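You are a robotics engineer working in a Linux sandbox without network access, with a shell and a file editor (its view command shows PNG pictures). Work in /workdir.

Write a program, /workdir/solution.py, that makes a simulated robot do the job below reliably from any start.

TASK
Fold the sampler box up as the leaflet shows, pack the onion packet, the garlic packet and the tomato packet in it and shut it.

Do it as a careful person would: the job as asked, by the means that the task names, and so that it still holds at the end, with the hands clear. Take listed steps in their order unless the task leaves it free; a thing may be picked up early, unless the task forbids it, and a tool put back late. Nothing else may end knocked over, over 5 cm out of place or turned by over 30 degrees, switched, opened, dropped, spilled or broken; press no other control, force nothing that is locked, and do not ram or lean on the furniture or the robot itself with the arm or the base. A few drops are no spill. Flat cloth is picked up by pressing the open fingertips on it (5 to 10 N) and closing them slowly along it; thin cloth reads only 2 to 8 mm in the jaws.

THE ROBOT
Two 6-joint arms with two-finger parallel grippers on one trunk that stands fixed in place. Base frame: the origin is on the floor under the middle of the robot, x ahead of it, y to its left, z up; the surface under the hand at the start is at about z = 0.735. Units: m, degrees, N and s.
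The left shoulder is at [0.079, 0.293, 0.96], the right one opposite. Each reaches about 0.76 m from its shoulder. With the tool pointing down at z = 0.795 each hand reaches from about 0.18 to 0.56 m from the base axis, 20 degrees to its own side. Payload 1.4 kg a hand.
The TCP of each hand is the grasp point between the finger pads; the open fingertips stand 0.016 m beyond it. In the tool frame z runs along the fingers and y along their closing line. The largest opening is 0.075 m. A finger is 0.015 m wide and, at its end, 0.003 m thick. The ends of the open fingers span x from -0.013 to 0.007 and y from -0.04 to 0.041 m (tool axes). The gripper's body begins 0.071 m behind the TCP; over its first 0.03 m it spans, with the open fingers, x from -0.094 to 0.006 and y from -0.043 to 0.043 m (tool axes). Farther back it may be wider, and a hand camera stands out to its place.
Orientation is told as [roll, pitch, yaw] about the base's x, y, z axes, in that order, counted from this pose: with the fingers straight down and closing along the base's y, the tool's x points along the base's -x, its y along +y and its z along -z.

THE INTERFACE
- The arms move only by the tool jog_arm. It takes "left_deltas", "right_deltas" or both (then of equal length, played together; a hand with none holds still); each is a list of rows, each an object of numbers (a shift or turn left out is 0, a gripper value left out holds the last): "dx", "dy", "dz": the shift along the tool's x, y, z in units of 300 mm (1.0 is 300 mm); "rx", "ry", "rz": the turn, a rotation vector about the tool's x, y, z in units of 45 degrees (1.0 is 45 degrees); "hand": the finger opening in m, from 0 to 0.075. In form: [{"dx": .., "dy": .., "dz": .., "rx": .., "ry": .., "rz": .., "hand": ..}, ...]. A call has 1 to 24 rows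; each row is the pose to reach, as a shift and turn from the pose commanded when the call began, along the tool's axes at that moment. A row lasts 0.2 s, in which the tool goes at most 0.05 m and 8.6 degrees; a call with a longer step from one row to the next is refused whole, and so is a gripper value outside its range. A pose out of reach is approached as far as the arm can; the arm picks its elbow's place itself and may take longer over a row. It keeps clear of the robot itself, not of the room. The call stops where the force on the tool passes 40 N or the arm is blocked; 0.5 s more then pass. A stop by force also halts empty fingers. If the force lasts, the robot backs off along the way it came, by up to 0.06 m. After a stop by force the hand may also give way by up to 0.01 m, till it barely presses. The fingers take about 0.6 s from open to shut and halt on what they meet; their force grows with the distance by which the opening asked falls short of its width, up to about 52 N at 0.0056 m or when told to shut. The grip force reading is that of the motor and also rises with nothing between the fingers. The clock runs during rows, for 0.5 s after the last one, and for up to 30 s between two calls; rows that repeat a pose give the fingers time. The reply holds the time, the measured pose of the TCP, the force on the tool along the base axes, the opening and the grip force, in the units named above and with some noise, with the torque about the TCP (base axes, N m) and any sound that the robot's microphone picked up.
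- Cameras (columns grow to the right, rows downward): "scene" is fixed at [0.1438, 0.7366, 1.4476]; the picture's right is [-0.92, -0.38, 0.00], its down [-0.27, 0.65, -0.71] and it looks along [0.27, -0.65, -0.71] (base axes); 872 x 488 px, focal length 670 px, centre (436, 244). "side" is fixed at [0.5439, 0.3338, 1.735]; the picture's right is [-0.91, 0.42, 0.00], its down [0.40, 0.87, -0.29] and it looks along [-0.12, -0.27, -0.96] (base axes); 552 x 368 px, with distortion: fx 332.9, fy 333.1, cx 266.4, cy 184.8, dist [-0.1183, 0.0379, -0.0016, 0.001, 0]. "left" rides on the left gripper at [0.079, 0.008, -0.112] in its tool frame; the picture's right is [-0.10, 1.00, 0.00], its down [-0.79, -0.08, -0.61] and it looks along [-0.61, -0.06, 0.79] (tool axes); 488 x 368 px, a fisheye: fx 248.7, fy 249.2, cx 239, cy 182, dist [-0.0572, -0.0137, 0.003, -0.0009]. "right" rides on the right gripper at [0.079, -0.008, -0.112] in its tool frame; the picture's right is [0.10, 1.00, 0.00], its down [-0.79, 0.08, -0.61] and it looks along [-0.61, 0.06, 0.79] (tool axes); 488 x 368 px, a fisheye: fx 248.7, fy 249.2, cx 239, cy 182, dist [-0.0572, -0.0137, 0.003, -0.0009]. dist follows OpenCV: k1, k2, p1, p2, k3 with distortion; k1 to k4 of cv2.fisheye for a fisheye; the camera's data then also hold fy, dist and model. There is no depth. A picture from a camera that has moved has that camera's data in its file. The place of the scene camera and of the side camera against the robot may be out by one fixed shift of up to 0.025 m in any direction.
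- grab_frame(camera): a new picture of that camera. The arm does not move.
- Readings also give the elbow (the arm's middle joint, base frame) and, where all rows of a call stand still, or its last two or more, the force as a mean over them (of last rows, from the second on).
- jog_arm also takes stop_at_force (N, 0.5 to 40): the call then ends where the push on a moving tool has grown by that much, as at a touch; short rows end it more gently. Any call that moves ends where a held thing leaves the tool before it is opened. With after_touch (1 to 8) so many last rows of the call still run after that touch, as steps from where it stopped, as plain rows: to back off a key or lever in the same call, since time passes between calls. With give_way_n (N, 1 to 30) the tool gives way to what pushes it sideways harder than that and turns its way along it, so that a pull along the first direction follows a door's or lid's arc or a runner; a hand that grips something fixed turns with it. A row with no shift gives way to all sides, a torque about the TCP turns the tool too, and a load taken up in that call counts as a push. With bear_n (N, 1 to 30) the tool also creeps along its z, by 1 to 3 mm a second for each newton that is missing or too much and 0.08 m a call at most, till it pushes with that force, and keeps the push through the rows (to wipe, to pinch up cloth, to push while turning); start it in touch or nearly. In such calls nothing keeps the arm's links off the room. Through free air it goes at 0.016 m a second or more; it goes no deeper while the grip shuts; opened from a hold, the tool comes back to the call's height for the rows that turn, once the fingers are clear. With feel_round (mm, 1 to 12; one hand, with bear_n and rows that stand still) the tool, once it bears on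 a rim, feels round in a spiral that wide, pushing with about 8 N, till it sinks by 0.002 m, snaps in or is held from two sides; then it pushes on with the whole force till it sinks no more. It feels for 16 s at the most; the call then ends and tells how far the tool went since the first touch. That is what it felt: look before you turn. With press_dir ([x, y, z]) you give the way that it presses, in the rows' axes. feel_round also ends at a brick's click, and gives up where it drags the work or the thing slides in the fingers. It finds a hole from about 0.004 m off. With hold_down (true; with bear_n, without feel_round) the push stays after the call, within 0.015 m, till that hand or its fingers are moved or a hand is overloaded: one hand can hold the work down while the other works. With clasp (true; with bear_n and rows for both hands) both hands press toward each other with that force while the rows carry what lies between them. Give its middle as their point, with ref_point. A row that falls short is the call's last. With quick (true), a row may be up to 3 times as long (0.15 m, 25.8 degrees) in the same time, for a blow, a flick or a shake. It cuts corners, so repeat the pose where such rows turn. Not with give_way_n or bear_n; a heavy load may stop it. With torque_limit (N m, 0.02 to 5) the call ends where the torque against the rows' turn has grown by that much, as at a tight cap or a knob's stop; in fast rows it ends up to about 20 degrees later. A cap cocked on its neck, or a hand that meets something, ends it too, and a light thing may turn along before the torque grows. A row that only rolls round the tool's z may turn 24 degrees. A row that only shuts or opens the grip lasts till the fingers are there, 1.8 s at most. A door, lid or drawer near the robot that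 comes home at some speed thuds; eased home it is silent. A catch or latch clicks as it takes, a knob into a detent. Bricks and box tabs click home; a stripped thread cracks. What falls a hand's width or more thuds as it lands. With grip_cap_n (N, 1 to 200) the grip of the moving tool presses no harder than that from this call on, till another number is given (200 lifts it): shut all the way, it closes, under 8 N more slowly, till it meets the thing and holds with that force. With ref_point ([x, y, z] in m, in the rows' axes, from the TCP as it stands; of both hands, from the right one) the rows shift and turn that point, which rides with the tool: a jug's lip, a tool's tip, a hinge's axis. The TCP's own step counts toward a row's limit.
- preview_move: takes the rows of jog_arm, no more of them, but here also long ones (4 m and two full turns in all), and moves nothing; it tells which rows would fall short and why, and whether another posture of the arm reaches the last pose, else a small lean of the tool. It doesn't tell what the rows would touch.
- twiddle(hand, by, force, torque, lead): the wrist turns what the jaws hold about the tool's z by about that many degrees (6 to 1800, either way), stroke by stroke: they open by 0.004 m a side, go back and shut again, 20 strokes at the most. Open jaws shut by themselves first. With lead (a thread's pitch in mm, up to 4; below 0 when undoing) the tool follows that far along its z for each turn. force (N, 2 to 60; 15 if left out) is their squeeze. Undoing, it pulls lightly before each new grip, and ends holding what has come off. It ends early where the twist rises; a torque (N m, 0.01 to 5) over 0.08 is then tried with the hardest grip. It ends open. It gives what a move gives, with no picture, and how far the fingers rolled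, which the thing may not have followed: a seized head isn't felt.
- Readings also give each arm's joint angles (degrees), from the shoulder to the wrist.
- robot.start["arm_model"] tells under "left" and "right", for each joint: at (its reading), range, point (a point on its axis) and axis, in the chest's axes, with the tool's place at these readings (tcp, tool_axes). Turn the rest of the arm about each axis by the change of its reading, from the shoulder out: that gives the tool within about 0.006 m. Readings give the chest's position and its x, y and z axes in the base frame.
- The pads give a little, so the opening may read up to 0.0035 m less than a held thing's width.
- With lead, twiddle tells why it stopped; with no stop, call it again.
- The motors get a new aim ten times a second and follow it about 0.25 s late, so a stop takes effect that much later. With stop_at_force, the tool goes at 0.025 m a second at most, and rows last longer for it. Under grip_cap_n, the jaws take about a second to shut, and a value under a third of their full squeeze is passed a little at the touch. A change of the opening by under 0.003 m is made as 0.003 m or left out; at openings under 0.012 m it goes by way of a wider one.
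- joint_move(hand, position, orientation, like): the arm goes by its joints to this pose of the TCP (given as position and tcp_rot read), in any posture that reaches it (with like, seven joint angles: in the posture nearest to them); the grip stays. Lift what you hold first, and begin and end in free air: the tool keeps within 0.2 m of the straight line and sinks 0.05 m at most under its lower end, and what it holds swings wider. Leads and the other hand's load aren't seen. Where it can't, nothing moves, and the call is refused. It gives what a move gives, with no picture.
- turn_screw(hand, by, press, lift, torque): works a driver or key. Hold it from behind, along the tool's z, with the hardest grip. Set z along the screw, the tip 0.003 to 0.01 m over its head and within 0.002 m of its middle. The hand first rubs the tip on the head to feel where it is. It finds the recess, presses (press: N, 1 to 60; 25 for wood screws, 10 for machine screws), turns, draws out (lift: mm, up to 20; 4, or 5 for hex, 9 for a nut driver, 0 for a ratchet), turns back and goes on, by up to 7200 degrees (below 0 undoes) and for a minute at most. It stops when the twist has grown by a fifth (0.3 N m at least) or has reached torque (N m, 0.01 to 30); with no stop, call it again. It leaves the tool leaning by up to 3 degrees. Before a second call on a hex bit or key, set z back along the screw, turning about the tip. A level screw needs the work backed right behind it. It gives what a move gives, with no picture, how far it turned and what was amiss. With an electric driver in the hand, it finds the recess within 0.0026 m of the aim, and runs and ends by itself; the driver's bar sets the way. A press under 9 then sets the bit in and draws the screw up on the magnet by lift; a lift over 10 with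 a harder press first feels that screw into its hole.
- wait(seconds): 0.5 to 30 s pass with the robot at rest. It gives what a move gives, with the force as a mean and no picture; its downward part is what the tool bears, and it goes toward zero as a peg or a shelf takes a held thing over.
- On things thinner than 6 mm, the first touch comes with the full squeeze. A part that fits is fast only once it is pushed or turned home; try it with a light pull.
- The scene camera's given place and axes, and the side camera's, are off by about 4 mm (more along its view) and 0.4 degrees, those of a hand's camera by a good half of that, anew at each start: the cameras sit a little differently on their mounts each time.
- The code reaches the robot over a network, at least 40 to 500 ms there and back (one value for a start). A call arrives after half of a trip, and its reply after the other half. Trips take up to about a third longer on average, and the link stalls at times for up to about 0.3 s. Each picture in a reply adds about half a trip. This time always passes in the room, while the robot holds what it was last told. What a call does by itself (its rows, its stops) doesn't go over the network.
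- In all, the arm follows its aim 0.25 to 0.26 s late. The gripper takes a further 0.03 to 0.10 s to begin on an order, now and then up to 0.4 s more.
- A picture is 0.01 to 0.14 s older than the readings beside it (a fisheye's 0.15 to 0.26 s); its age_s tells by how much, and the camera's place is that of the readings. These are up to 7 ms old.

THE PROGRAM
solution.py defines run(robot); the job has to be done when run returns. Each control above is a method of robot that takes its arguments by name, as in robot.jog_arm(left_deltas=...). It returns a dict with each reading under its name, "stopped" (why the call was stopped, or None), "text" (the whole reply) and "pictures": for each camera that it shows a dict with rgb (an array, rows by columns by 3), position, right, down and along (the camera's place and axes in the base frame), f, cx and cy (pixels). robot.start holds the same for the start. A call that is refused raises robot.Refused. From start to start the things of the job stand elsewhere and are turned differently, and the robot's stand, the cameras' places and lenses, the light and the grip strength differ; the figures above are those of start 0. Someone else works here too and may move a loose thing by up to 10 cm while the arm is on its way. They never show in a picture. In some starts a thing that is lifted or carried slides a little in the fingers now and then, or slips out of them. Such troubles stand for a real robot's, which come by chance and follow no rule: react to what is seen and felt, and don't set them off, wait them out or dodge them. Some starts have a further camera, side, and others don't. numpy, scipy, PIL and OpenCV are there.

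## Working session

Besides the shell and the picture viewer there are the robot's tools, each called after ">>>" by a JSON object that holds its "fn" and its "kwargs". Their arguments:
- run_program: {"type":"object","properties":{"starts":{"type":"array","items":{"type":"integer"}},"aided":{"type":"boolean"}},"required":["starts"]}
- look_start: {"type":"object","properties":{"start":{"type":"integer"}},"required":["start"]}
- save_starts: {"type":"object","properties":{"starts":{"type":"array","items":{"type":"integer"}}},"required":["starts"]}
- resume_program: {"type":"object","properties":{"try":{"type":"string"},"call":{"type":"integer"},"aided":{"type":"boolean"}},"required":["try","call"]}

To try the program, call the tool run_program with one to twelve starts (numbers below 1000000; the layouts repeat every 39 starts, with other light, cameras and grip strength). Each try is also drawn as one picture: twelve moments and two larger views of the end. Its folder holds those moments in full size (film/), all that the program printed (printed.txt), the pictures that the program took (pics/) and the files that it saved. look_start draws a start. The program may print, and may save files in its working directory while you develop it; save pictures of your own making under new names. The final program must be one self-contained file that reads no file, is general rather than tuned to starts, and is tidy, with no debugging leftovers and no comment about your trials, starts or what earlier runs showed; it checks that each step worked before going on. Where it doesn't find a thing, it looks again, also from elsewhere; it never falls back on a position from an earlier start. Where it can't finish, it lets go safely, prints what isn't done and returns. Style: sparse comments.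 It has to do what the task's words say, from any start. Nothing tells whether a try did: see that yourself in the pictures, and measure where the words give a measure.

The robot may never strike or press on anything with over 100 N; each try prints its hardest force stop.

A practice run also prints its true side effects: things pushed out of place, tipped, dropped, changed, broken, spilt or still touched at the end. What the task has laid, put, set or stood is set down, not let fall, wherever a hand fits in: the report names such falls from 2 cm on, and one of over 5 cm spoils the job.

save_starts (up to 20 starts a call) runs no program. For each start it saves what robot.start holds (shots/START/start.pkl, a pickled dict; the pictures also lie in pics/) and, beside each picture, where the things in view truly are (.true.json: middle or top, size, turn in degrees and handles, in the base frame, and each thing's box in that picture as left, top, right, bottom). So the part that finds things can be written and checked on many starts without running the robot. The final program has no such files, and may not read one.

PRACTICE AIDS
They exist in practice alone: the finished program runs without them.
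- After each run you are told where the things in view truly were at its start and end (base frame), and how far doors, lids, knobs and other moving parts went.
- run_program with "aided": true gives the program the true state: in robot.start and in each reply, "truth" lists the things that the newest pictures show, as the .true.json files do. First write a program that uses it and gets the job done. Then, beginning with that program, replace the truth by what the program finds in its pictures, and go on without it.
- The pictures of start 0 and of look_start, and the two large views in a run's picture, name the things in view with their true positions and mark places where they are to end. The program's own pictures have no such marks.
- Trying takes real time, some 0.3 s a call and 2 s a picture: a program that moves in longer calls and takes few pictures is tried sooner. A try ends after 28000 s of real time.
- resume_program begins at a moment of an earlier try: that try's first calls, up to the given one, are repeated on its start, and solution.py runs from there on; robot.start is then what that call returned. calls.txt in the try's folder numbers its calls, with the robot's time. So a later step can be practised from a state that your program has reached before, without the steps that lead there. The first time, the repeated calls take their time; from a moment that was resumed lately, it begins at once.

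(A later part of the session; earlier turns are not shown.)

```bash
cd /workdir/dev && cat e_plan.py
```

```text
# ---------------------------------------------------------------- choosing strokes and places

def other(hand):
    return HANDS[1 - HANDS.index(hand)]


HOLD_AXES = [(0.0, leaning(np.eye(4), yaw)) for yaw in range(0, 360, 45)]
HOLD_AXES += [((lean / 75) ** 2, rot(EZ, way) @ leaning(np.eye(4), yaw, lean))
              for lean in (18, 35) for way in range(0, 360, 45) for yaw in range(0, 360, 45)]


class Holds:
    """Poses at which the second hand may pin the card down with a force, or else stand in the way of the box."""

    def __init__(self, poses, costs, down):
        self.poses, self.costs, self.down = np.array(poses), np.array(costs), down
        self.off = 0.012 * (EZ if down else -EY)

    def cleared(self, states):
        flat, hand = [n for n in NAMES if all(abs(b.angles.get(m, 0)) < 4 for b in states for m in lineage(n))], balls(0)
        clear = np.min([off_card(box, carry(self.poses, hand[:, :3]), hand[:, 3], flat + ([] if self.down else STANDING)) for box in states], 0)
        tips = carry(self.poses, TIP)
        keep = (clear > 0.003) & ((np.min([PANELS[n].outside(tips) for n in flat], 0) < -0.008) | (not self.down))
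        return Holds(self.poses[keep], (self.costs + np.maximum(1 - clear / 0.02, 0) ** 2 / 3)[keep], self.down)

    def beside(self, hold, way):
        """What the second hand does at a Way of the first: it stays, or touches the Way's (point, direction, force)."""
        if way.aid is None:
            return Way(hold, 0, -self.down * EZ - way.force * [0.4, 0.4, 0])
        point, direction, force = way.aid
        return Way(touching(hold[:3, :3], point + EX * carry(hold, TIP)[0], direction), 0, force)


def pins(xs, ys, down):
    R = np.array([R for _, R in HOLD_AXES])
    return Holds(np.concatenate([standing(R, mm(x, y, 3) + TABLE * EZ) for x in xs for y in ys]),
                 [cost for cost, _ in HOLD_AXES] * len(xs) * len(ys), down)


def pressers():
    """Pins on the floor from which the hand can go on to press on the front wall's top."""
    choices = list(itertools.product((-62, -45, 45, 62), (60, 90, 120, 240, 270, 300), (0, 12), (10, 22, 32)))
    return Holds([standing(leaning(np.eye(4), yaw, out, side * np.sign(x)), mm(x, 28, 3) + TABLE * EZ) for x, yaw, out, side in choices],
                 [(out / 50) ** 2 + (side / 75) ** 2 + 0.1 * (yaw % 90 > 0) for _, yaw, out, side in choices], 18)


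def backstops():
    poses, costs = [], []
    for x, yaw, lean, side in itertools.product((-25, 0, 25), range(0, 360, 45), (6, 14), (-24, -12, 0, 12, 24)):
        R = leaning(np.eye(4), yaw, -lean, side)
        P = carry(touching(R, np.zeros(3), EY), skin(0))
        if P[P[:, 2] < 0.056, 1].max() < 0.009 and P[(P[:, 2] > 0.015) & (P[:, 2] < 0.025), 1].max() > -0.0025:
            poses.append(touching(rot(EX, 10) @ R, mm(x, -72.5, 36) + TABLE * EZ, EY))
            costs.append((side / 60) ** 2 + abs(x) / 200)
    return Holds(poses, costs, 0)


class Task:
    """Strokes that would each do one step, and the ways in which the other hand may hold the box meanwhile.
    `outward` is a direction that had better not point away from the arm; with `persist` a stroke goes on when the
    card slides between the fingers."""

    def __init__(self, touch, strokes, holds=None, hands=HANDS, outward=(0, 0, 0), persist=False):
        self.name, self.hands, self.outward, self.persist, self.strokes, costs, keys = touch[0], hands, outward, persist, [], [], []
        for cost, legs in strokes:
            ways = [way for leg in legs for way in leg]
            clear = min(hand_off_card(w.box, w.T, w.jaw, touch=touch) for w in ways[1::2])
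            if clear > 0.002:
                self.strokes.append(legs)
                costs.append(cost + 0.6 * max(1 - clear / 0.012, 0) ** 2)
                work = [way for leg in legs[2:-1] for way in leg]
                far = max(work, key=lambda w: gap(ways[1].T, w.T)[1] / 300 + gap(ways[1].T, w.T)[0])
                keys.append([ways[0].free(0.045 * EZ), ways[-1].free(0.035 * EZ), ways[1], work[len(work) // 4],
                             work[len(work) // 2], far, max(work, key=lambda w: np.linalg.norm(w.force))])
        self.costs, self.rated, self.pairs = np.array(costs), {}, {}
        self.T, self.wrench = (np.array([[getattr(w, k) for w in ways] for ways in keys]) for k in ('T', 'wrench'))
        if keys:
            aided = [w for w in ways if w.aid]
            self.aided = aided and [max(aided, key=lambda w: w.aid[0][2]), max(aided, key=lambda w: np.linalg.norm(w.aid[2]))]
            self.jaw, self.holds = keys[0][2].jaw, holds and holds.cleared([w.box for w in keys[0][2:6]])

    def pair_costs(self, i):
        """What each hold costs beside one stroke, by the distance between the two hands."""
        if i not in self.pairs:
            def spheres(T, jaw):
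                return np.concatenate([carry(T, balls(jaw)[:, :3]), np.broadcast_to(balls(jaw)[:, 3:], T.shape[:-2] + (20, 1))], -1)
            between = apart(spheres(self.holds.poses, 0), spheres(self.T[i], self.jaw).reshape(-1, 4))
            self.pairs[i] = np.where(between > 0.02, self.holds.costs + np.maximum(1 - between / 0.06, 0) ** 2, np.inf)
        return self.pairs[i]

    def options(self, crew, place, limit=2.5):
        """For the box at a place: (cost, hand, stroke's number, hold) for the best few strokes, cheapest first."""
        G, found = planar(place), []
        for hand in self.hands if self.strokes else ():
            arm, T = crew.arms[hand], G @ self.T
            near = np.flatnonzero(posture(arm, T)[1].min(1) > 4)
            if not len(near):
                continue
            wrench = (self.wrench[near].reshape(-1, 3) @ G[:3, :3].T).reshape(len(near), -1, 6)
            costs, spheres = exerting(arm, T[near], wrench, self.jaw)
            costs = costs.max(1) + self.costs[near] + crew.table.hindrance(T[near], spheres[:, :, 0], self.jaw)
            radial = (T[near, 2, :3, 3] - arm.points[0]) * [2.5, 2.5, 0]
            costs += np.maximum(radial @ G[:3, :3] @ self.outward, 0) * (radial ** 2).sum(1)
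            ranks = [k for k in np.argsort(costs)[:6] if costs[k] < limit]
            helper, holds = crew.arms[other(hand)], self.holds
            if not holds:
                parked = limb(helper, crew.parks[helper.name], 0.075)[1]
                found += [(costs[k], hand, near[k], None) for k in ranks if apart(spheres[k], parked).min() > 0.02]
            elif ranks and len(holds.poses):
                H = G @ holds.poses
                spare = np.minimum(posture(helper, H)[1], posture(helper, shifted(H, 0.06 * EZ))[1])
                reach = np.where(spare > 4, np.maximum(1 - spare / 25, 0) ** 2, np.inf)
                for k in ranks:
                    rough = reach + self.pair_costs(near[k])
                    few = np.argsort(rough)[:90:2]
                    few = few[rough[few] + costs[k] < min([limit] + [f[0] + 0.3 for f in found])]
                    if not len(few):
                        continue
                    effort, pinning = exerting(helper, H[few], np.r_[-1.15 * holds.down * EZ, 0, 0, 0], 0)
                    between = apart(pinning, np.swapaxes(spheres[k], 0, 1).reshape(2, -1, 4)).min(1)
                    between = np.minimum(between, apart(limb(helper, shifted(H[few], 0.06 * EZ), 0)[1], spheres[k, :2, 0].reshape(-1, 4)))
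                    for way in self.aided:
                        more, aiding = exerting(helper, G @ [holds.beside(holds.poses[j], way).T for j in few], np.r_[G[:3, :3] @ way.aid[2], 0, 0, 0], 0)
                        effort, between = np.maximum(effort, more), np.minimum(between, apart(aiding[:, 0], spheres[k, :, 0].reshape(-1, 4)))
                    total = costs[k] + effort + holds.costs[few] + np.maximum(1 - between / 0.06, 0) ** 2
                    total += crew.table.hindrance(H[few, None], pinning[:, :1], 0) + np.where(between > 0.02, 0, np.inf)
                    found += [(total[j], hand, near[k], holds.poses[few[j]]) for j in np.argsort(total)[:2] if total[j] < limit]
        return sorted(found, key=lambda f: f[0])

    def cost(self, crew, place):
        key = tuple(np.round(place, 3))
        if key not in self.rated:
            self.rated[key] = min([f[0] for f in self.options(crew, place)], default=9)
        return self.rated[key]


class Packing(Task):
    """Laying a packet in the box, which has to stand clear of the hand that fetches it at the pose `take`."""

    def __init__(self, strokes, hand, packet, take):
        super().__init__(['floor', 'left side', 'right side'], strokes, hands=[hand])
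        self.take, self.fetching = take, shifted(packet @ take, np.outer([0, 0.04, 0.08], EZ))

    def options(self, crew, place, limit=2.5):
        spheres = limb(crew.arms[self.hands[0]], self.fetching, 0.075)[1]
        clear = arm_off_card(Box.lying(*place, crew.box.angles), self.fetching, 0.075, spheres).min() > 0.015
        return super().options(crew, place, limit) if clear else []


def nip_task(box, name, top):
    box, touch = box.home, [name, PANELS[name].parent]
    if name == 'inner wall':
        box, touch = box.bent({'wall top': 0, name: box.slope(name) - box.angles['front wall']}), touch + ['front wall']
    if box.angles[name] < 4.5:
        return Task(touch, nips(break_crease, box.bent({name: 0}), name), outward=0.6 * PANELS[name].out)
    milder = nips(fold_over, box, name, 130, 0.42) if 'side' in name and box.angles[name] < 62 else []
    return Task(touch, nips(fold_over, box, name, top) + [(cost + 0.6, legs) for cost, legs in milder], outward=0.25 * PANELS[name].out)


def ear_task(box, name, top):
    rest, radius, strokes = box.angles[name], 1000 * PANELS[name].depth - 11, []
    if rest < 30:
        for end, a, b, flip in itertools.product((148, 125, 90) if 'back' in name else (125, 90), (-10, 20), (-10, 12, 30), (1, -1)):
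            cost = (a / 70) ** 2 + (b / 80) ** 2 + abs(a - b) / 200 + max(125 - end, 0) / 60
            strokes.append((cost, twist_ear(box.home, name, radius, (a, b), flip, end)))
    else:
        strokes = [((lean / 45) ** 2, push_ear(box.home, name, rot(EZ, way) @ leaning(np.eye(4), yaw, lean), top))
                   for lean, way in [(0, 0)] + [(18, way) for way in range(0, 360, 90)] for yaw in range(0, 360, 45)]
    return Task([name], strokes, pins((-60, 0, 60), (-140, -95, -35, 35, 95, 150, 215), 14))


def lift_task(box):
    strokes = [((tilt / 60) ** 2 + abs(spot) / 300 + (100 - upright) / 80, lift_front(box.home, spot, tilt, flip, upright))
               for spot, tilt, flip, upright in itertools.product((-40, 0, 40), (-25, 0, 25), (1, -1), (85, 100))]
    return Task(['inner wall', 'wall top'], strokes, pins((-45, 0, 45), (-15, 12), 20))


def roll_task(box):
    spots, holds = ((-32, -12, 12, 32), pressers()) if hanging(box) else ((-15, 0, 15), pins((-60, -30, 0, 30, 60), (15, 40), 18))
    strokes = [((side / 40) ** 2 + abs(spot) / 300, roll_front(box.home, spot, side, yaw))
               for spot in spots for side in (-15, 0, 15) for yaw in (0, 180)]
    return Task([*FRONT, 'floor'], strokes, holds, persist=True)


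def click_task(box):
    return Task(FRONT, [((lean / 40) ** 2 + (side / 40) ** 2 + abs(x) / 300, press(box.home, leaning(np.eye(4), yaw, lean, side), mm(x, -64.5, 50), 25))
                        for x, yaw, lean, side in itertools.product((-30, 0, 30), (90, 270), (0, 15, -15), (0, 15, -15))])


def back_task(box):
    holds = pins((-55, -20, 20, 55), (-15, 10, 35), 16)
    if box.slope('lid') > 12:
        return Task(['lid', 'lid flap'], [((lean / 80) ** 2 + (side / 40) ** 2 + abs(x) / 300, push_back(box.home, leaning(np.eye(4), yaw, lean, side), x))
                                          for x, yaw, lean, side in itertools.product((-30, 0, 30), (0, 180, 225, 270, 315), (18, 32), (0, 15, -15))], holds)
    strokes = [((75 - top) / 100 + (top + b - a) / 400, lift_lid(box.home, side + ' lid wing', top, (a, top + b), flip))
               for top, side, a, b, flip in itertools.product((75, 54), SIDES, (-25, -5, 15), (-45, -30, -15), (1, -1)) if top + b > a]
    return Task(['left lid wing', 'right lid wing'], strokes, holds)


def pack_tasks(crew, packet, slot, stacked):
    """For each good grip on a packet, the task of laying it in the box. A packet taken askew turns to fit the jaws."""
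    grips, tasks = [], []
    for (hand, arm), yaw, tilt in itertools.product(crew.arms.items(), (90, 270), (0, 14, -14, 28, -28, 40, -40, 48, -48)):
        skews = np.array(list(itertools.product((0, 12, -12, 24, -24), (0, 8, -8))))
        takes = np.array([taking(yaw, tilt, *skew) for skew in skews])
        T = np.stack([shifted(packet @ takes, z * EZ) for z in (0, 0.08)], 1)
        costs, spheres = exerting(arm, T, np.zeros(6), 0.075)
        costs = costs.max(1) + (tilt / 50) ** 2 + ((skews / [30, 12]) ** 2).sum(1)
        clear = (spheres[:, 0, 0, 9:19] @ [0, 0, 1, -1]).min(1) > packet[2, 3] + 0.008
        costs[~clear | (crew.table.overhead(spheres[:, 0, 0]) < 0)] = np.inf
        grips.append((costs.min(), hand, yaw, tilt, takes[costs.argmin()]))
    for cost, hand, yaw, tilt, take in sorted(grips, key=lambda grip: grip[0]):
        if cost < 4 and sum(task.hands == [hand] for task in tasks) < 4:
            strokes = [(min(cost, 1) / 2, lay_packet(crew.box.home, taking(yaw, tilt), turn, slot, stacked)) for turn in (0, 180)]
            task = Packing(strokes, hand, packet, take)
            tasks += [task] if task.strokes else []
    return tasks


def shut_task(box):
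    strokes = [((side / 40) ** 2 + abs(x) / 300, shut_lid(box.home, x, side, yaw))
               for x, yaw, side in itertools.product((-25, 0, 25), (0, 180), (0, 14, -14, 28, -28))]
    return Task(['lid', 'lid flap', 'back wall'], strokes, backstops(), persist=True)


def handles(box):
    return [side for side in SIDES if box.angles[side + ' side'] > 55]


def slide_task(box, route):
    """Lead the box along a row of places by a raised side; until there is one, drag it under a fingertip."""
    G, strokes = inv(planar(box.place)), []
    for side in handles(box):
        name = side + ' side'
        boxes = [Box(G @ Box.lying(*place).T, {**box.angles, name: max(86, box.angles[name])}) for place in route]
        for y, tilt, flip in itertools.product((-25, 0, 25), (-25, 0, 25), (1, -1)):
            ways = [Way(grasp(b, name, (SIDES[side] * 129, y), tilt, flip), box=b) for b in boxes]
            strokes.append(((tilt / 70) ** 2 + abs(y) / 300, leading(ways, (0.044, 0.04), 25, speed=0.05, turn=20)))
    if strokes:
        return Task(['left side', 'right side'], strokes)
    shifts = (route - route[0])[::2] * [1, 1, 0] @ G[:3, :3].T
    strokes = [(cost + np.hypot(x, y) / 300, drag(box.home, R, mm(x, y, 3), shifts))
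               for x, y in ((0, 0), (-60, 0), (60, 0), (0, -95), (0, 95), (0, 170)) for cost, R in HOLD_AXES[:72:3]]
    return Task(['floor', 'front wall', 'back wall', 'lid'], strokes)


PLACES = np.mgrid[0.31:0.54:0.035, -0.1:0.37:0.045, -180:180:18].reshape(3, -1).T
SHIFTS = np.mgrid[-0.12:0.13:0.03, -0.15:0.16:0.03, 0:1].reshape(3, -1).T


def shift_to(place, targets):
    step = targets - place
    step[..., 2] = wrap(step[..., 2])
    return step


def route_to(table, box, target):
    """Places along which the box gets to a target without meeting anything, or None."""
    share, step = np.linspace(0, 1, 33)[:, None], shift_to(box.place, target)
    bows = np.array([(x, y, turn * step[2]) for x in (0, -0.035, 0.035) for y in (0, 0.04, 0.09, 0.14) for turn in (0, -0.2, 0.2)])
    routes = box.place + share * step + np.sin(np.pi * share) * bows[:, None]
    room = table.clearance(box, routes)
    wanted = np.minimum(0.035, np.minimum(room[0, 0] + 0.1 * share[:, 0], room[0, -1] + 0.1 * share[::-1, 0]))
    lack = np.maximum(wanted - room, 0).max(1)
    best = (lack * 12 + np.hypot(bows[:, 0], bows[:, 1]) + 0.01 * (bows[:, 2] != 0)).argmin()
    return routes[best, ::4] if lack[best] < 0.014 else None


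def stations(crew, tasks, limit):
    """Other places for the box at which one of the tasks costs less than the limit, the best for all of them first."""
    places = PLACES if handles(crew.box) else crew.box.place + SHIFTS
    places = places[crew.table.clearance(crew.box, places) > 0.022]
    step = shift_to(crew.box.place, places)
    effort, found = np.hypot(step[:, 0], step[:, 1]) + (step[:, 2] / 130) ** 2, []
    for i in np.argsort(effort):
        while found and found[0][0] - 0.45 * len(tasks) < effort[i]:
            yield places[heapq.heappop(found)[1]]
        if 0.015 < effort[i] < 4 * (limit - 0.5):
            costs = np.array([task.cost(crew, places[i]) for task in tasks])
            best = costs.argmin()
            if costs[best] < limit:
                nearby = [tasks[best].cost(crew, places[i] + [0.008 * x, 0.008 * y, x * y]) for x, y in ((1, 0), (-1, 1), (-1, -1))]
                costs[best] = max(costs[best], min(max(nearby), costs[best] + 0.6) - 0.15)
            costs += crew.ill_luck(places[i]) / 4
            if costs.min() < limit:
                heapq.heappush(found, (effort[i] + np.minimum(costs, 1.4).sum() + max(costs.min() - 0.7, 0) * 2, i))
    yield from (places[i] for _, i in sorted(found))
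```

```bash
cd /workdir/dev && cat d_moves.py
```

```text
# ---------------------------------------------------------------- strokes
# A stroke is a list of Legs. It is laid out for a box at the origin, and begins and ends in free air.

class Leg(list):
    """Ways that are run in one go. `rest`: seconds to stay after them; `finds`: the range in which the opening must
    then lie; `unless(rig, arm)`: whether to leave them out; `firm`: press harder, by up to that many newtons, or
    softer, until the hand is where it should be."""

    def __init__(self, ways, rest=0, finds=None, unless=None, firm=0, **options):
        super().__init__(ways)
        self.rest, self.finds, self.unless, self.firm, self.options = rest, finds, unless, firm, options


def leaning(frame, yaw, out=0, side=0):
    """Tool axes for fingers that point down a frame's z, with the hand leaning toward its y and its x."""
    turn = np.radians(yaw)
    return frame[:3, :3] @ axes([-np.tan(np.radians(side)), -np.tan(np.radians(out)), -1], [np.cos(turn), np.sin(turn), 0])


def tipped(R, point, local=TIP):
    return pose(R, point - R @ local)


def standing(R, point, jaw=0.0):
    """Tool pose with the fingertips over a point and the lowest of them at its height."""
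    T = tipped(R, point)
    return shifted(T, EZ * (point[2] - carry(T, skin(jaw))[..., 2].min(-1))[..., None])


def touching(R, point, direction, jaw=0.0, finger=0):
    """Tool pose at which a fingertip, or both, coming along a direction meet a point."""
    tips = skin(jaw, finger)[skin(jaw, finger)[:, 2] > 0.01] @ R.T
    weights = np.exp((tips @ direction - (tips @ direction).max()) / 0.0005)
    return pose(R, point - weights @ tips / weights.sum())


def fingertip(jaw, finger):
    return TIP + EY * finger * jaw / 2


class Nip:
    """One fingertip stands on the card behind a crease while the other finger draws the panel up toward it."""

    def __init__(self, box, name, R, spot, stand):
        self.box, self.name, self.R, self.stand = box, name, R, stand
        self.C = box.crease(name)
        self.finger, self.foot = -int(np.sign(R[:, 1] @ self.C[:3, 1])), carry(self.C, [spot, -stand, HALF])

    def way(self, jaw, lean, angle, down, inward=0, lift=0, **more):
        jaw = round(min(jaw, 0.075), 4)
        tip = fingertip(jaw, self.finger)
        T = tipped(rot(self.C[:3, 0], lean) @ self.R, self.foot, tip)
        T[2, 3] += self.foot[2] - carry(T, skin(jaw, self.finger))[:, 2].min()
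        force = -down * EZ - inward * self.C[:3, 1]
        return Way(T, jaw, force, self.box.bent({self.name: angle}), tip, torque=self.C[:3, 0] * lift * jaw, **more)

    def stroke(self, lean, lift, legs):
        angle, last, tip = self.box.angles[self.name], legs[-1][-1], fingertip(0.075, self.finger)
        touch = self.way(0.075, lean, angle, 3, 0, 0.4 * lift, speed=0.015)
        opened = Way(tipped(last.T[:3, :3], carry(last.T, last.at), tip), 0.075, -6 * EZ, last.box, tip)
        return [Leg([touch.free(0.014 * EZ)], speed=0.1), Leg([touch, self.way(0.075, lean, angle, 14, 0, 1.5 * lift)], speed=0.08), *legs,
                Leg([opened, touch.but(torque=0, speed=None), touch.free(0.014 * EZ)], speed=0.1, turn=50, squeeze=200)]


def break_crease(box, name, R, spot):
    """A lying panel is caught by its edge, and rises as the hand leans over."""
    depth, long = PANELS[name].depth, name in ('lid flap', 'inner wall')
    nip, ways = Nip(box, name, R, spot, 0.066 - depth), []
    catch = [nip.way(0.066, -2.6, 0, 14, 2, -5, order=0.057), nip.way(0.066, -2.6, 0, 22, 5, -4, order=0.054)]
    for angle, share in ((5, 0.6), (15, 1), (25, 0.8), (35, 0.3), (43, 0.1)):
        x, z = nip.stand + depth * np.cos(np.radians(angle)), depth * np.sin(np.radians(angle)) - 2 * HALF
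        ways.append(nip.way(np.hypot(x, z), np.degrees(np.arctan2(z, x)), angle, 21 - angle / 12, 5, share * (7 if long else 4.5), order=0.054))
    return nip.stroke(-2.3, -3.3, [Leg(catch, squeeze=15 if long else 12, closing=0.015), Leg(ways, turn=18)])


def fold_over(box, name, R, spot, top, lean=0.66):
    """The pad gets behind a raised panel, and the closing jaws lay it over unless its edge would jam on the pad."""
    depth, rest, long = PANELS[name].depth, np.radians(box.angles[name]), name in ('lid flap', 'inner wall')
    first = np.interp(box.angles[name], [35, 80], [-0.04, 0.25])
    stand = min(0.05, (0.069 - depth * np.cos(rest - first)) / np.cos(first))
    last = np.arcsin(min(lean, 0.62 * depth / stand))
    nip, grasp, ways = Nip(box, name, R, spot, stand), depth * np.sin(rest - first) - stand * np.sin(first), []
    for lean in np.linspace(first, last, 5):
        across = np.arcsin(min(0.9, (grasp + stand * np.sin(lean)) / depth))
        jaw = stand * np.cos(lean) + depth * np.cos(across)
        ways.append(nip.way(jaw, np.degrees(lean), np.degrees(lean + across), 18, 2.5, 1, order=jaw - 0.006))
    legs = [Leg(ways, speed=0.05, turn=20, squeeze=11 if long else 8, closing=0.03)]
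    if across > 0.93:
        angle = np.radians(top)
        jaw = (HALF + stand * np.sin(angle) + 0.0035 * np.cos(angle)) / np.sin(angle - last) - 0.001
        final = nip.way(jaw, np.degrees(last), top, 17, 2.5) if stand > 0.8 * depth else ways[-1].but(order=jaw)
        legs.append(Leg([final], rest=3, squeeze=16 if long else 12, closing=0.03))
    return nip.stroke(np.degrees(first), -1.0 * (first < 0), legs)


def nips(stroke, box, name, *more):
    C = box.crease(name)
    return [((side / 40) ** 2 + abs(spot) * 3, stroke(box, name, leaning(C, yaw, 0, side), spot, *more))
            for yaw in (0, 180) for side in (0, -12, 12, -24, 24) for spot in ((0,) if 'wing' in name else (0, -0.025, 0.025))]


def grasp(box, name, point, tilt, flip):
    """Tool pose that has a panel between the pads at a point of the blank, the fingers tilted off the panel's way down."""
    panel = PANELS[name]
    down = -(PANELS[panel.parent] if 'ear' in name else panel).out
    along = rot(EZ, tilt) @ down
    return box.frames[name] @ pose(axes(along, flip * np.cross(EZ, along)), mm(*point, 0))


def leading(ways, jaws, squeeze, back=(), **options):
    """Take a panel at the first Way, lead it through the others and then through `back`, and let go."""
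    def gripping(ways):
        return [way.but(jaw=0.003, order=0) for way in ways]
    first, last = ways[0].free().but(jaw=jaws[0]), [*ways, *back][-1].free().but(jaw=jaws[1])
    return [Leg([first.free(0.04 * EZ)], speed=0.1), Leg([first]), Leg(gripping([first]), 1, (0.001, 0.014), squeeze=squeeze),
            Leg(gripping(ways[1:]), 1 if back else 0, **options), *([Leg(gripping(back))] if back else []),
            Leg([last, last, last.free(0.035 * EZ)], speed=0.1, squeeze=200)]


def twist_ear(box, name, radius, tilts, flip, top):
    side, s, f = PANELS[name].parent, np.sign(PANELS[name].hinge[0]), PANELS[name].out[1]
    ways, states = [], np.linspace((87, box.angles[name], tilts[0]), (87, top, tilts[1]), 9)
    states[0, 0] = max(box.angles[side], 76)
    for lean, angle, tilt in states:
        bent = box.bent({side: lean, name: angle})
        ways.append(Way(grasp(bent, name, (s * 129, f * (65.7 + radius)), s * f * tilt, flip), box=bent))
    ways[0].box = box
    return leading(ways, (0.036, 0.022), 15, [w for w in ways[::-1] if w.box.angles[name] > 0.6 * top - 5])


def push_ear(box, name, R, top):
    """Closed fingers lead an ear round its crease, and back again until it is at rest."""
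    side, s, f = PANELS[name].parent, np.sign(PANELS[name].hinge[0]), PANELS[name].out[1]
    finger = (skin(0) - TIP) @ R.T
    finger = finger[finger[:, 2] < 0.024]
    middle = finger[finger[:, 2] > 0.018].mean(0) * [1, 1, 0]

    def way(angle, off=0.0):
        bent = box.bent({side: np.interp(angle, [0, 60, 120], [max(box.angles[side], 80), 88, 87]), name: angle})
        F = bent.frames[name]
        point, n = carry(F, mm(s * 130, f * 101, -1.5)), unit(-F[:3, 2] * [1, 1, 0])
        point[2] = TABLE + 0.024
        return Way(tipped(R, point - middle + n * (off - ((finger - middle) @ n).min())), box=bent)
    rest = box.angles[name]
    start, end = way(rest, 0.012), way(0.6 * top - 5, 0.008)
    return [Leg([start.free(0.035 * EZ)], speed=0.1), Leg([start]), Leg([way(a) for a in np.linspace(rest, top, 9)], 1, speed=0.05),
            Leg([way(a) for a in np.linspace(top, 0.6 * top - 5, 4)[1:-1]] + [end, end.free(0.035 * EZ)], speed=0.08)]


def lift_front(box, spot, tilt, flip, upright):
    """The raised inner wall is gripped and carried along until the front wall stands."""
    def way(front, slope, push):
        bent = box.bent({'front wall': front, 'wall top': slope - front, 'inner wall': 0})
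        T, F = grasp(bent, 'inner wall', (spot, -155), tilt, flip), bent.frames['front wall']
        return Way(T, force=F[:3, 2] * push, box=bent, at=carry(inv(T) @ F, mm(spot, -116, 0)))
    start = box.angles['front wall']
    ways = [way(front, np.interp(front, [start, start + 20], [max(box.slope('inner wall'), 70), upright]), 5 * (front > start))
            for front in np.linspace(start, 90, 8)]
    return leading(ways, (0.04, 0.035), 25, [way(50, upright - 15, 0)], speed=0.05)


def hanging(box):
    return box.slope('inner wall') - box.angles['front wall'] > 80


def roll_front(box, spot, side, yaw):
    """One finger pushes the inner wall up, over and down; then the jaws close on both walls and draw the tabs down.
    Where the inner wall already hangs over, the other finger first pushes the front wall up, and the second hand
    helps by pressing on the wall's top."""
    C = box.crease('front wall')
    finger = -int(np.sign(leaning(C, yaw)[:, 1] @ C[:3, 1]))

    def way(front, top, inner, radius, lean, jaw=None, inward=0, down=0, off=0, **more):
        bent = box.bent({'front wall': front, 'wall top': top, 'inner wall': inner})
        point = carry(bent.frames['inner wall'], mm(spot, -123 - radius, -1.5 - off))
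        jaw = round(point[1] + 0.0705, 4) if jaw is None else jaw
        R, tip = rot(C[:3, 0], -lean) @ leaning(C, yaw, 0, side), fingertip(jaw, finger)
        return Way(tipped(R, point, tip), jaw, inward * EY - down * EZ, bent, tip, **more)

    def shove(front, lean, jaw):
        bent = box.bent({'front wall': front})
        R, tip = rot(C[:3, 0], -lean) @ leaning(C, yaw, 0, side), fingertip(jaw, -finger)
        return Way(tipped(R, carry(bent.frames['front wall'], mm(spot, -106, -2.5)), tip), jaw, 4 * EY, bent, tip)

    def aided(way, z, force=0, y=-65):
        return way.but(aid=(mm(0, y, z) + TABLE * EZ, -EZ, -force * EZ))

    def closed(rig, arm):
        return 0.004 < arm.opening < 0.012

    def clicked(rig, arm):
        return rig.clicks
    front, top, wide = box.angles['front wall'], box.slope('inner wall') - box.angles['front wall'], 0 if hanging(box) else 0.012
    over = [way(89, 92, 10, 32, 5, 0.048 + wide, 1, 6), way(89, 95, 22, 32, 3, 0.045 + wide, 0, 6), way(89, 95, 36, 32, 0, 0.045 + wide, -2, 6)]
    down = [way(89, 96, 52, 32, 0, 0.04 + wide / 2, -4, 5), way(89, 96, 60, 33, 0, 0.035, -4, 5)]
    high, middle, low = (way(90, 90, 90, radius, 0, order=0) for radius in (32, 37, 42))
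    lower = [leg for w in (middle, low) for leg in (Leg([w.but(force=-13 * EZ), w], unless=closed, squeeze=7), Leg([w], 1, unless=closed, squeeze=200))]
    clear, drawn = way(90, 90, 90, 33, 0, 0.03, off=10), low.but(force=-25 * EZ)
    if hanging(box):
        start = shove(front, 30, 0.075).free(-0.018 * EY)
        up = [shove(front, 30, 0.075), shove(max(front, 70), 28, 0.07), shove(89, np.interp(top, [80, 120], [34, 20]), 0.06),
              way(89, 65, top - 62, 32, np.interp(top, [80, 120], [24, 10]), 0.045, 2, 2)]
        over = [w for w in over if w.box.slope('inner wall') > top + 98] or over[-1:]
        end = [Leg([aided(high, 4, y=28), aided(high, 70, y=22), aided(high, 70)], 0, (0.004, 0.014), speed=0.08),
               Leg([aided(high, 53, 3), aided(high, 51, 21)], speed=0.04), Leg([aided(low.but(force=-18 * EZ), 50, 21)], 1, squeeze=10),
               Leg([aided(low, 50, 21)]), Leg([aided(clear, 50, 21)] * 2, 0.5, squeeze=200), Leg([aided(clear, 50), aided(clear.free(0.045 * EZ), 65)])]
    else:
        start = way(front, top, 0, 22, 26, 0.05, off=24)
        up = [way(front, top, 0, 22, 26, 0.05), way(max(front + 4, 62), top + 8, 2, 22, 22, 0.05, 1), way(80, max(top + 12, 50), 5, 24, 16, 0.05, 1.5, 1),
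              way(88, max(top + 14, 62), 6, 28, 10, 0.055, 1.5, 3), way(89, max(top + 16, 75), 9, 32, 7, 0.06, 1.5, 4)]
        again = [Leg([low, high], unless=clicked), Leg([high], 1, unless=clicked, squeeze=200), Leg([drawn], 1, unless=clicked, squeeze=13)]
        end = [Leg([drawn], 1, (0.004, 0.014), squeeze=11), *again, Leg([low]), Leg([clear, clear, clear.free(0.045 * EZ)], speed=0.1, squeeze=200)]
    return [Leg([start.free(0.04 * EZ)], speed=0.1), Leg([start]), Leg(up, speed=0.04), Leg(over, firm=4, speed=0.04),
            Leg(down, firm=4, speed=0.04), Leg([way(90, 96, 60, 33, 0, None, -1, 1, order=0)], 1, speed=0.03, squeeze=14, closing=0.03),
            Leg([high], 0.5, speed=0.03, squeeze=28), Leg([high] * 4, 1, squeeze=200), *lower, *end]


def press(box, R, point, force):
    way = Way(standing(R, point + TABLE * EZ), box=box)
    return [Leg([way.free(0.015 * EZ)], speed=0.1), Leg([way.but(force=-3 * EZ, speed=0.015)]), Leg([way.but(force=-force * EZ)], 0.5),
            Leg([way, way.free(0.02 * EZ)])]


def lift_lid(box, name, top, tilts, flip):
    """The lid is lifted by a wing, and the back wall with it."""
    s, ways = np.sign(PANELS[name].hinge[0]), []
    for angle, tilt in np.linspace((box.angles['back wall'], tilts[0]), (top, tilts[1]), 10):
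        bent = box.bent({'back wall': angle})
        ways.append(Way(grasp(bent, name, (s * 120, 193), s * tilt, flip), force=2 * bent.frames['lid'][:3, 2], box=bent))
    return leading(ways, (0.04, 0.035), 15, [w.free() for w in ways[::-1] if w.box.angles['back wall'] > 0.55 * top - 9])


def behind_lid(box, R, spot, back, lid, push=0.0, off=0.0, jaw=0.0, **more):
    """The foremost finger bears on the lid from behind: on its far edge, and farther down its face as it leans over."""
    bent, finger = box.bent({'back wall': back, 'lid': lid}), -int(np.sign(R[1, 1])) if jaw else 0
    F, P, tip = bent.frames['lid'], skin(jaw, finger) @ R.T, fingertip(jaw, finger)
    if back + lid > 80:
        point = carry(F, mm(spot, np.interp(back + lid, [105, 145] if lid < 40 else [100, 128], [209, 175]), -1.5) - off * EZ)
        return Way(touching(R, point, F[:3, 2], jaw, finger), jaw, push * F[:3, 2], bent, tip, **more)
    edge = carry(F, mm(spot, 244, -1.5))
    T = tipped(R, edge, tip)
    T[1:3, 3] = edge[1] + off - P[P[:, 2] < P[:, 2].min() + 0.035, 1].min(), max(edge[2] - 0.035, TABLE + 0.01) - P[:, 2].min()
    return Way(T, jaw, -push * EY, bent, tip, **more)


def push_back(box, R, spot):
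    """Closed fingers push the lid on until the back wall stands."""
    back, lid = box.angles['back wall'], box.angles['lid']
    start, end = behind_lid(box, R, spot, back, lid, off=0.036), behind_lid(box, R, spot, 42, 5, off=0.025)
    return [Leg([start.free(0.045 * EZ)], speed=0.1), Leg([start]),
            Leg([behind_lid(box, R, spot, b, l, 2) for b, l in np.linspace((back, lid), (90, 16), 8)], 1.5, speed=0.05),
            Leg([behind_lid(box, R, spot, b, 8) for b in (80, 66, 52)] + [end, end.free(0.045 * EZ)])]


def drag(box, R, point, shifts):
    """The card follows a pressing fingertip by about four fifths of its way."""
    first = Way(standing(R, point + TABLE * EZ), box=box)
    ways = [Way(shifted(first.T, d / 0.8), 0, 4 * unit(shifts[-1]) - 13 * EZ, Box(shifted(box.T, d), box.angles)) for d in shifts[1:]]
    return [Leg([first.free(0.015 * EZ)], speed=0.1), Leg([first.but(force=-3 * EZ, speed=0.015), first.but(force=-13 * EZ)]),
            Leg(ways, speed=0.05), Leg([ways[-1].free(), ways[-1].free(0.02 * EZ)])]


def taking(yaw, tilt, skew=0, side=0):
    """Tool pose on a packet, in axes at the middle of its underside with x across it."""
    return standing(rot(EZ, skew) @ rot(EY, side) @ rot(EX, tilt) @ leaning(np.eye(4), yaw), mm(0, 0, 3 - abs(side) / 4), 0.052)


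def lay_packet(box, grip, yaw, slot, stacked):
    """The outer packets go down on the floor; the middle one as far as the fingers can follow it between them."""
    def way(x, z):
        return Way(pose(rot(EY, -slot / 7) @ rot(EZ, yaw), mm(x, 8, 3 + z) + TABLE * EZ) @ grip, 0.052, box=box, order=0)
    entry, depth = 0.85 * slot, 19 if stacked else 3 if abs(slot) > 30 else 9
    loose = way(slot, depth + 2).but(jaw=0.056, order=None)
    return [Leg([way(entry, 58)], speed=0.08), Leg([way(entry, 25)]), Leg([way(slot, max(14, depth)), way(slot, depth)], speed=0.03),
            Leg([loose, loose, loose.free(mm(-slot / 12, 0, 48))], speed=0.04)]


def shut_lid(box, spot, side, yaw):
    """One hand lays the lid over, its other finger behind the back wall, and in the end presses it down.
    The second hand backs the box at first; then it bears on the flap and leads it in behind the front wall."""
    back, lid, flap = (box.angles[name] for name in ('back wall', 'lid', 'lid flap'))
    leans = [20, 36, 42, 36, 24] if lid < 30 else [45, 58, 49, 34, 24]

    def way(back, lid, push, aid=None, jaw=0.075, off=0.0):
        R = leaning(np.eye(4), yaw, np.interp(back + lid, [100, 130, 140, 160, 180], leans), side)
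        way = behind_lid(box.bent({'lid flap': 95} if lid > 65 else {}), R, spot, back, lid, push, off, jaw, aid=aid)
        return way.but(force=way.force - 0.85 * aid[2][1] * EY) if aid else way

    def at(y, z):
        return mm(0, y, z) + TABLE * EZ, EY, np.zeros(3)

    def on_flap(lid, flap, push, off=0.0):
        F = box.bent({'back wall': 88, 'lid': lid, 'lid flap': flap}).frames['lid flap']
        return carry(F, mm(0, 273, -1.5 - off)), F[:3, 2], push * F[:3, 2]

    def holding(*aids):
        return [way(88, 64, 2.5, aid, 0.066) for aid in aids]
    if lid < 30:
        over = [way(b, l, 1.5) for b, l in np.linspace((back, lid), (88, max(lid, 2)), 4)] + [way(88, l, 2.5) for l in (12, 24, 36, 50) if l > lid]
        held = way(88, 64, 3)
    else:
        over = [way(b, l, 1.5) for b, l in np.linspace((back, lid), (max(back, 69), 59), 3)]
        over += [way(b, 58, 0, jaw=0.066).but(force=-5 * EY) for b in (74, 82, 90) if b > back]
        held = way(88, 64, 3, jaw=0.066)
    start, inside, away = way(back, lid, 0, off=0.024 if lid < 30 else 0.016), on_flap(80, 104, 4), at(-100, 72)
    last = way(90, 90, 0, away)
    return [Leg([start.free(0.05 * EZ)], speed=0.1), Leg([start]), Leg(over, speed=0.05), Leg([held], firm=3, speed=0.04),
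            Leg(holding(at(-104, 50), at(-104, 100), on_flap(63, flap, 0, 8)), speed=0.1),
            Leg(holding(on_flap(64, flap, 0.5), on_flap(65, flap + 12, 2), on_flap(66, 92, 3.5), on_flap(67, 108, 4)), firm=5, speed=0.03),
            Leg(holding(on_flap(73, 108, 4), inside), firm=5, speed=0.02),
            Leg([way(88, 72, 2, inside, 0.064), way(88, 80, 7, inside, 0.063)], firm=5, speed=0.03),
            Leg([way(88, 82, 7, at(-68, 58), 0.063), way(88, 86, 7, away), way(88, 92, 9, away)], 1, speed=0.03),
            Leg([last, last.but(T=shifted(last.T, mm(0, 20, 35)))], speed=0.03)]
```

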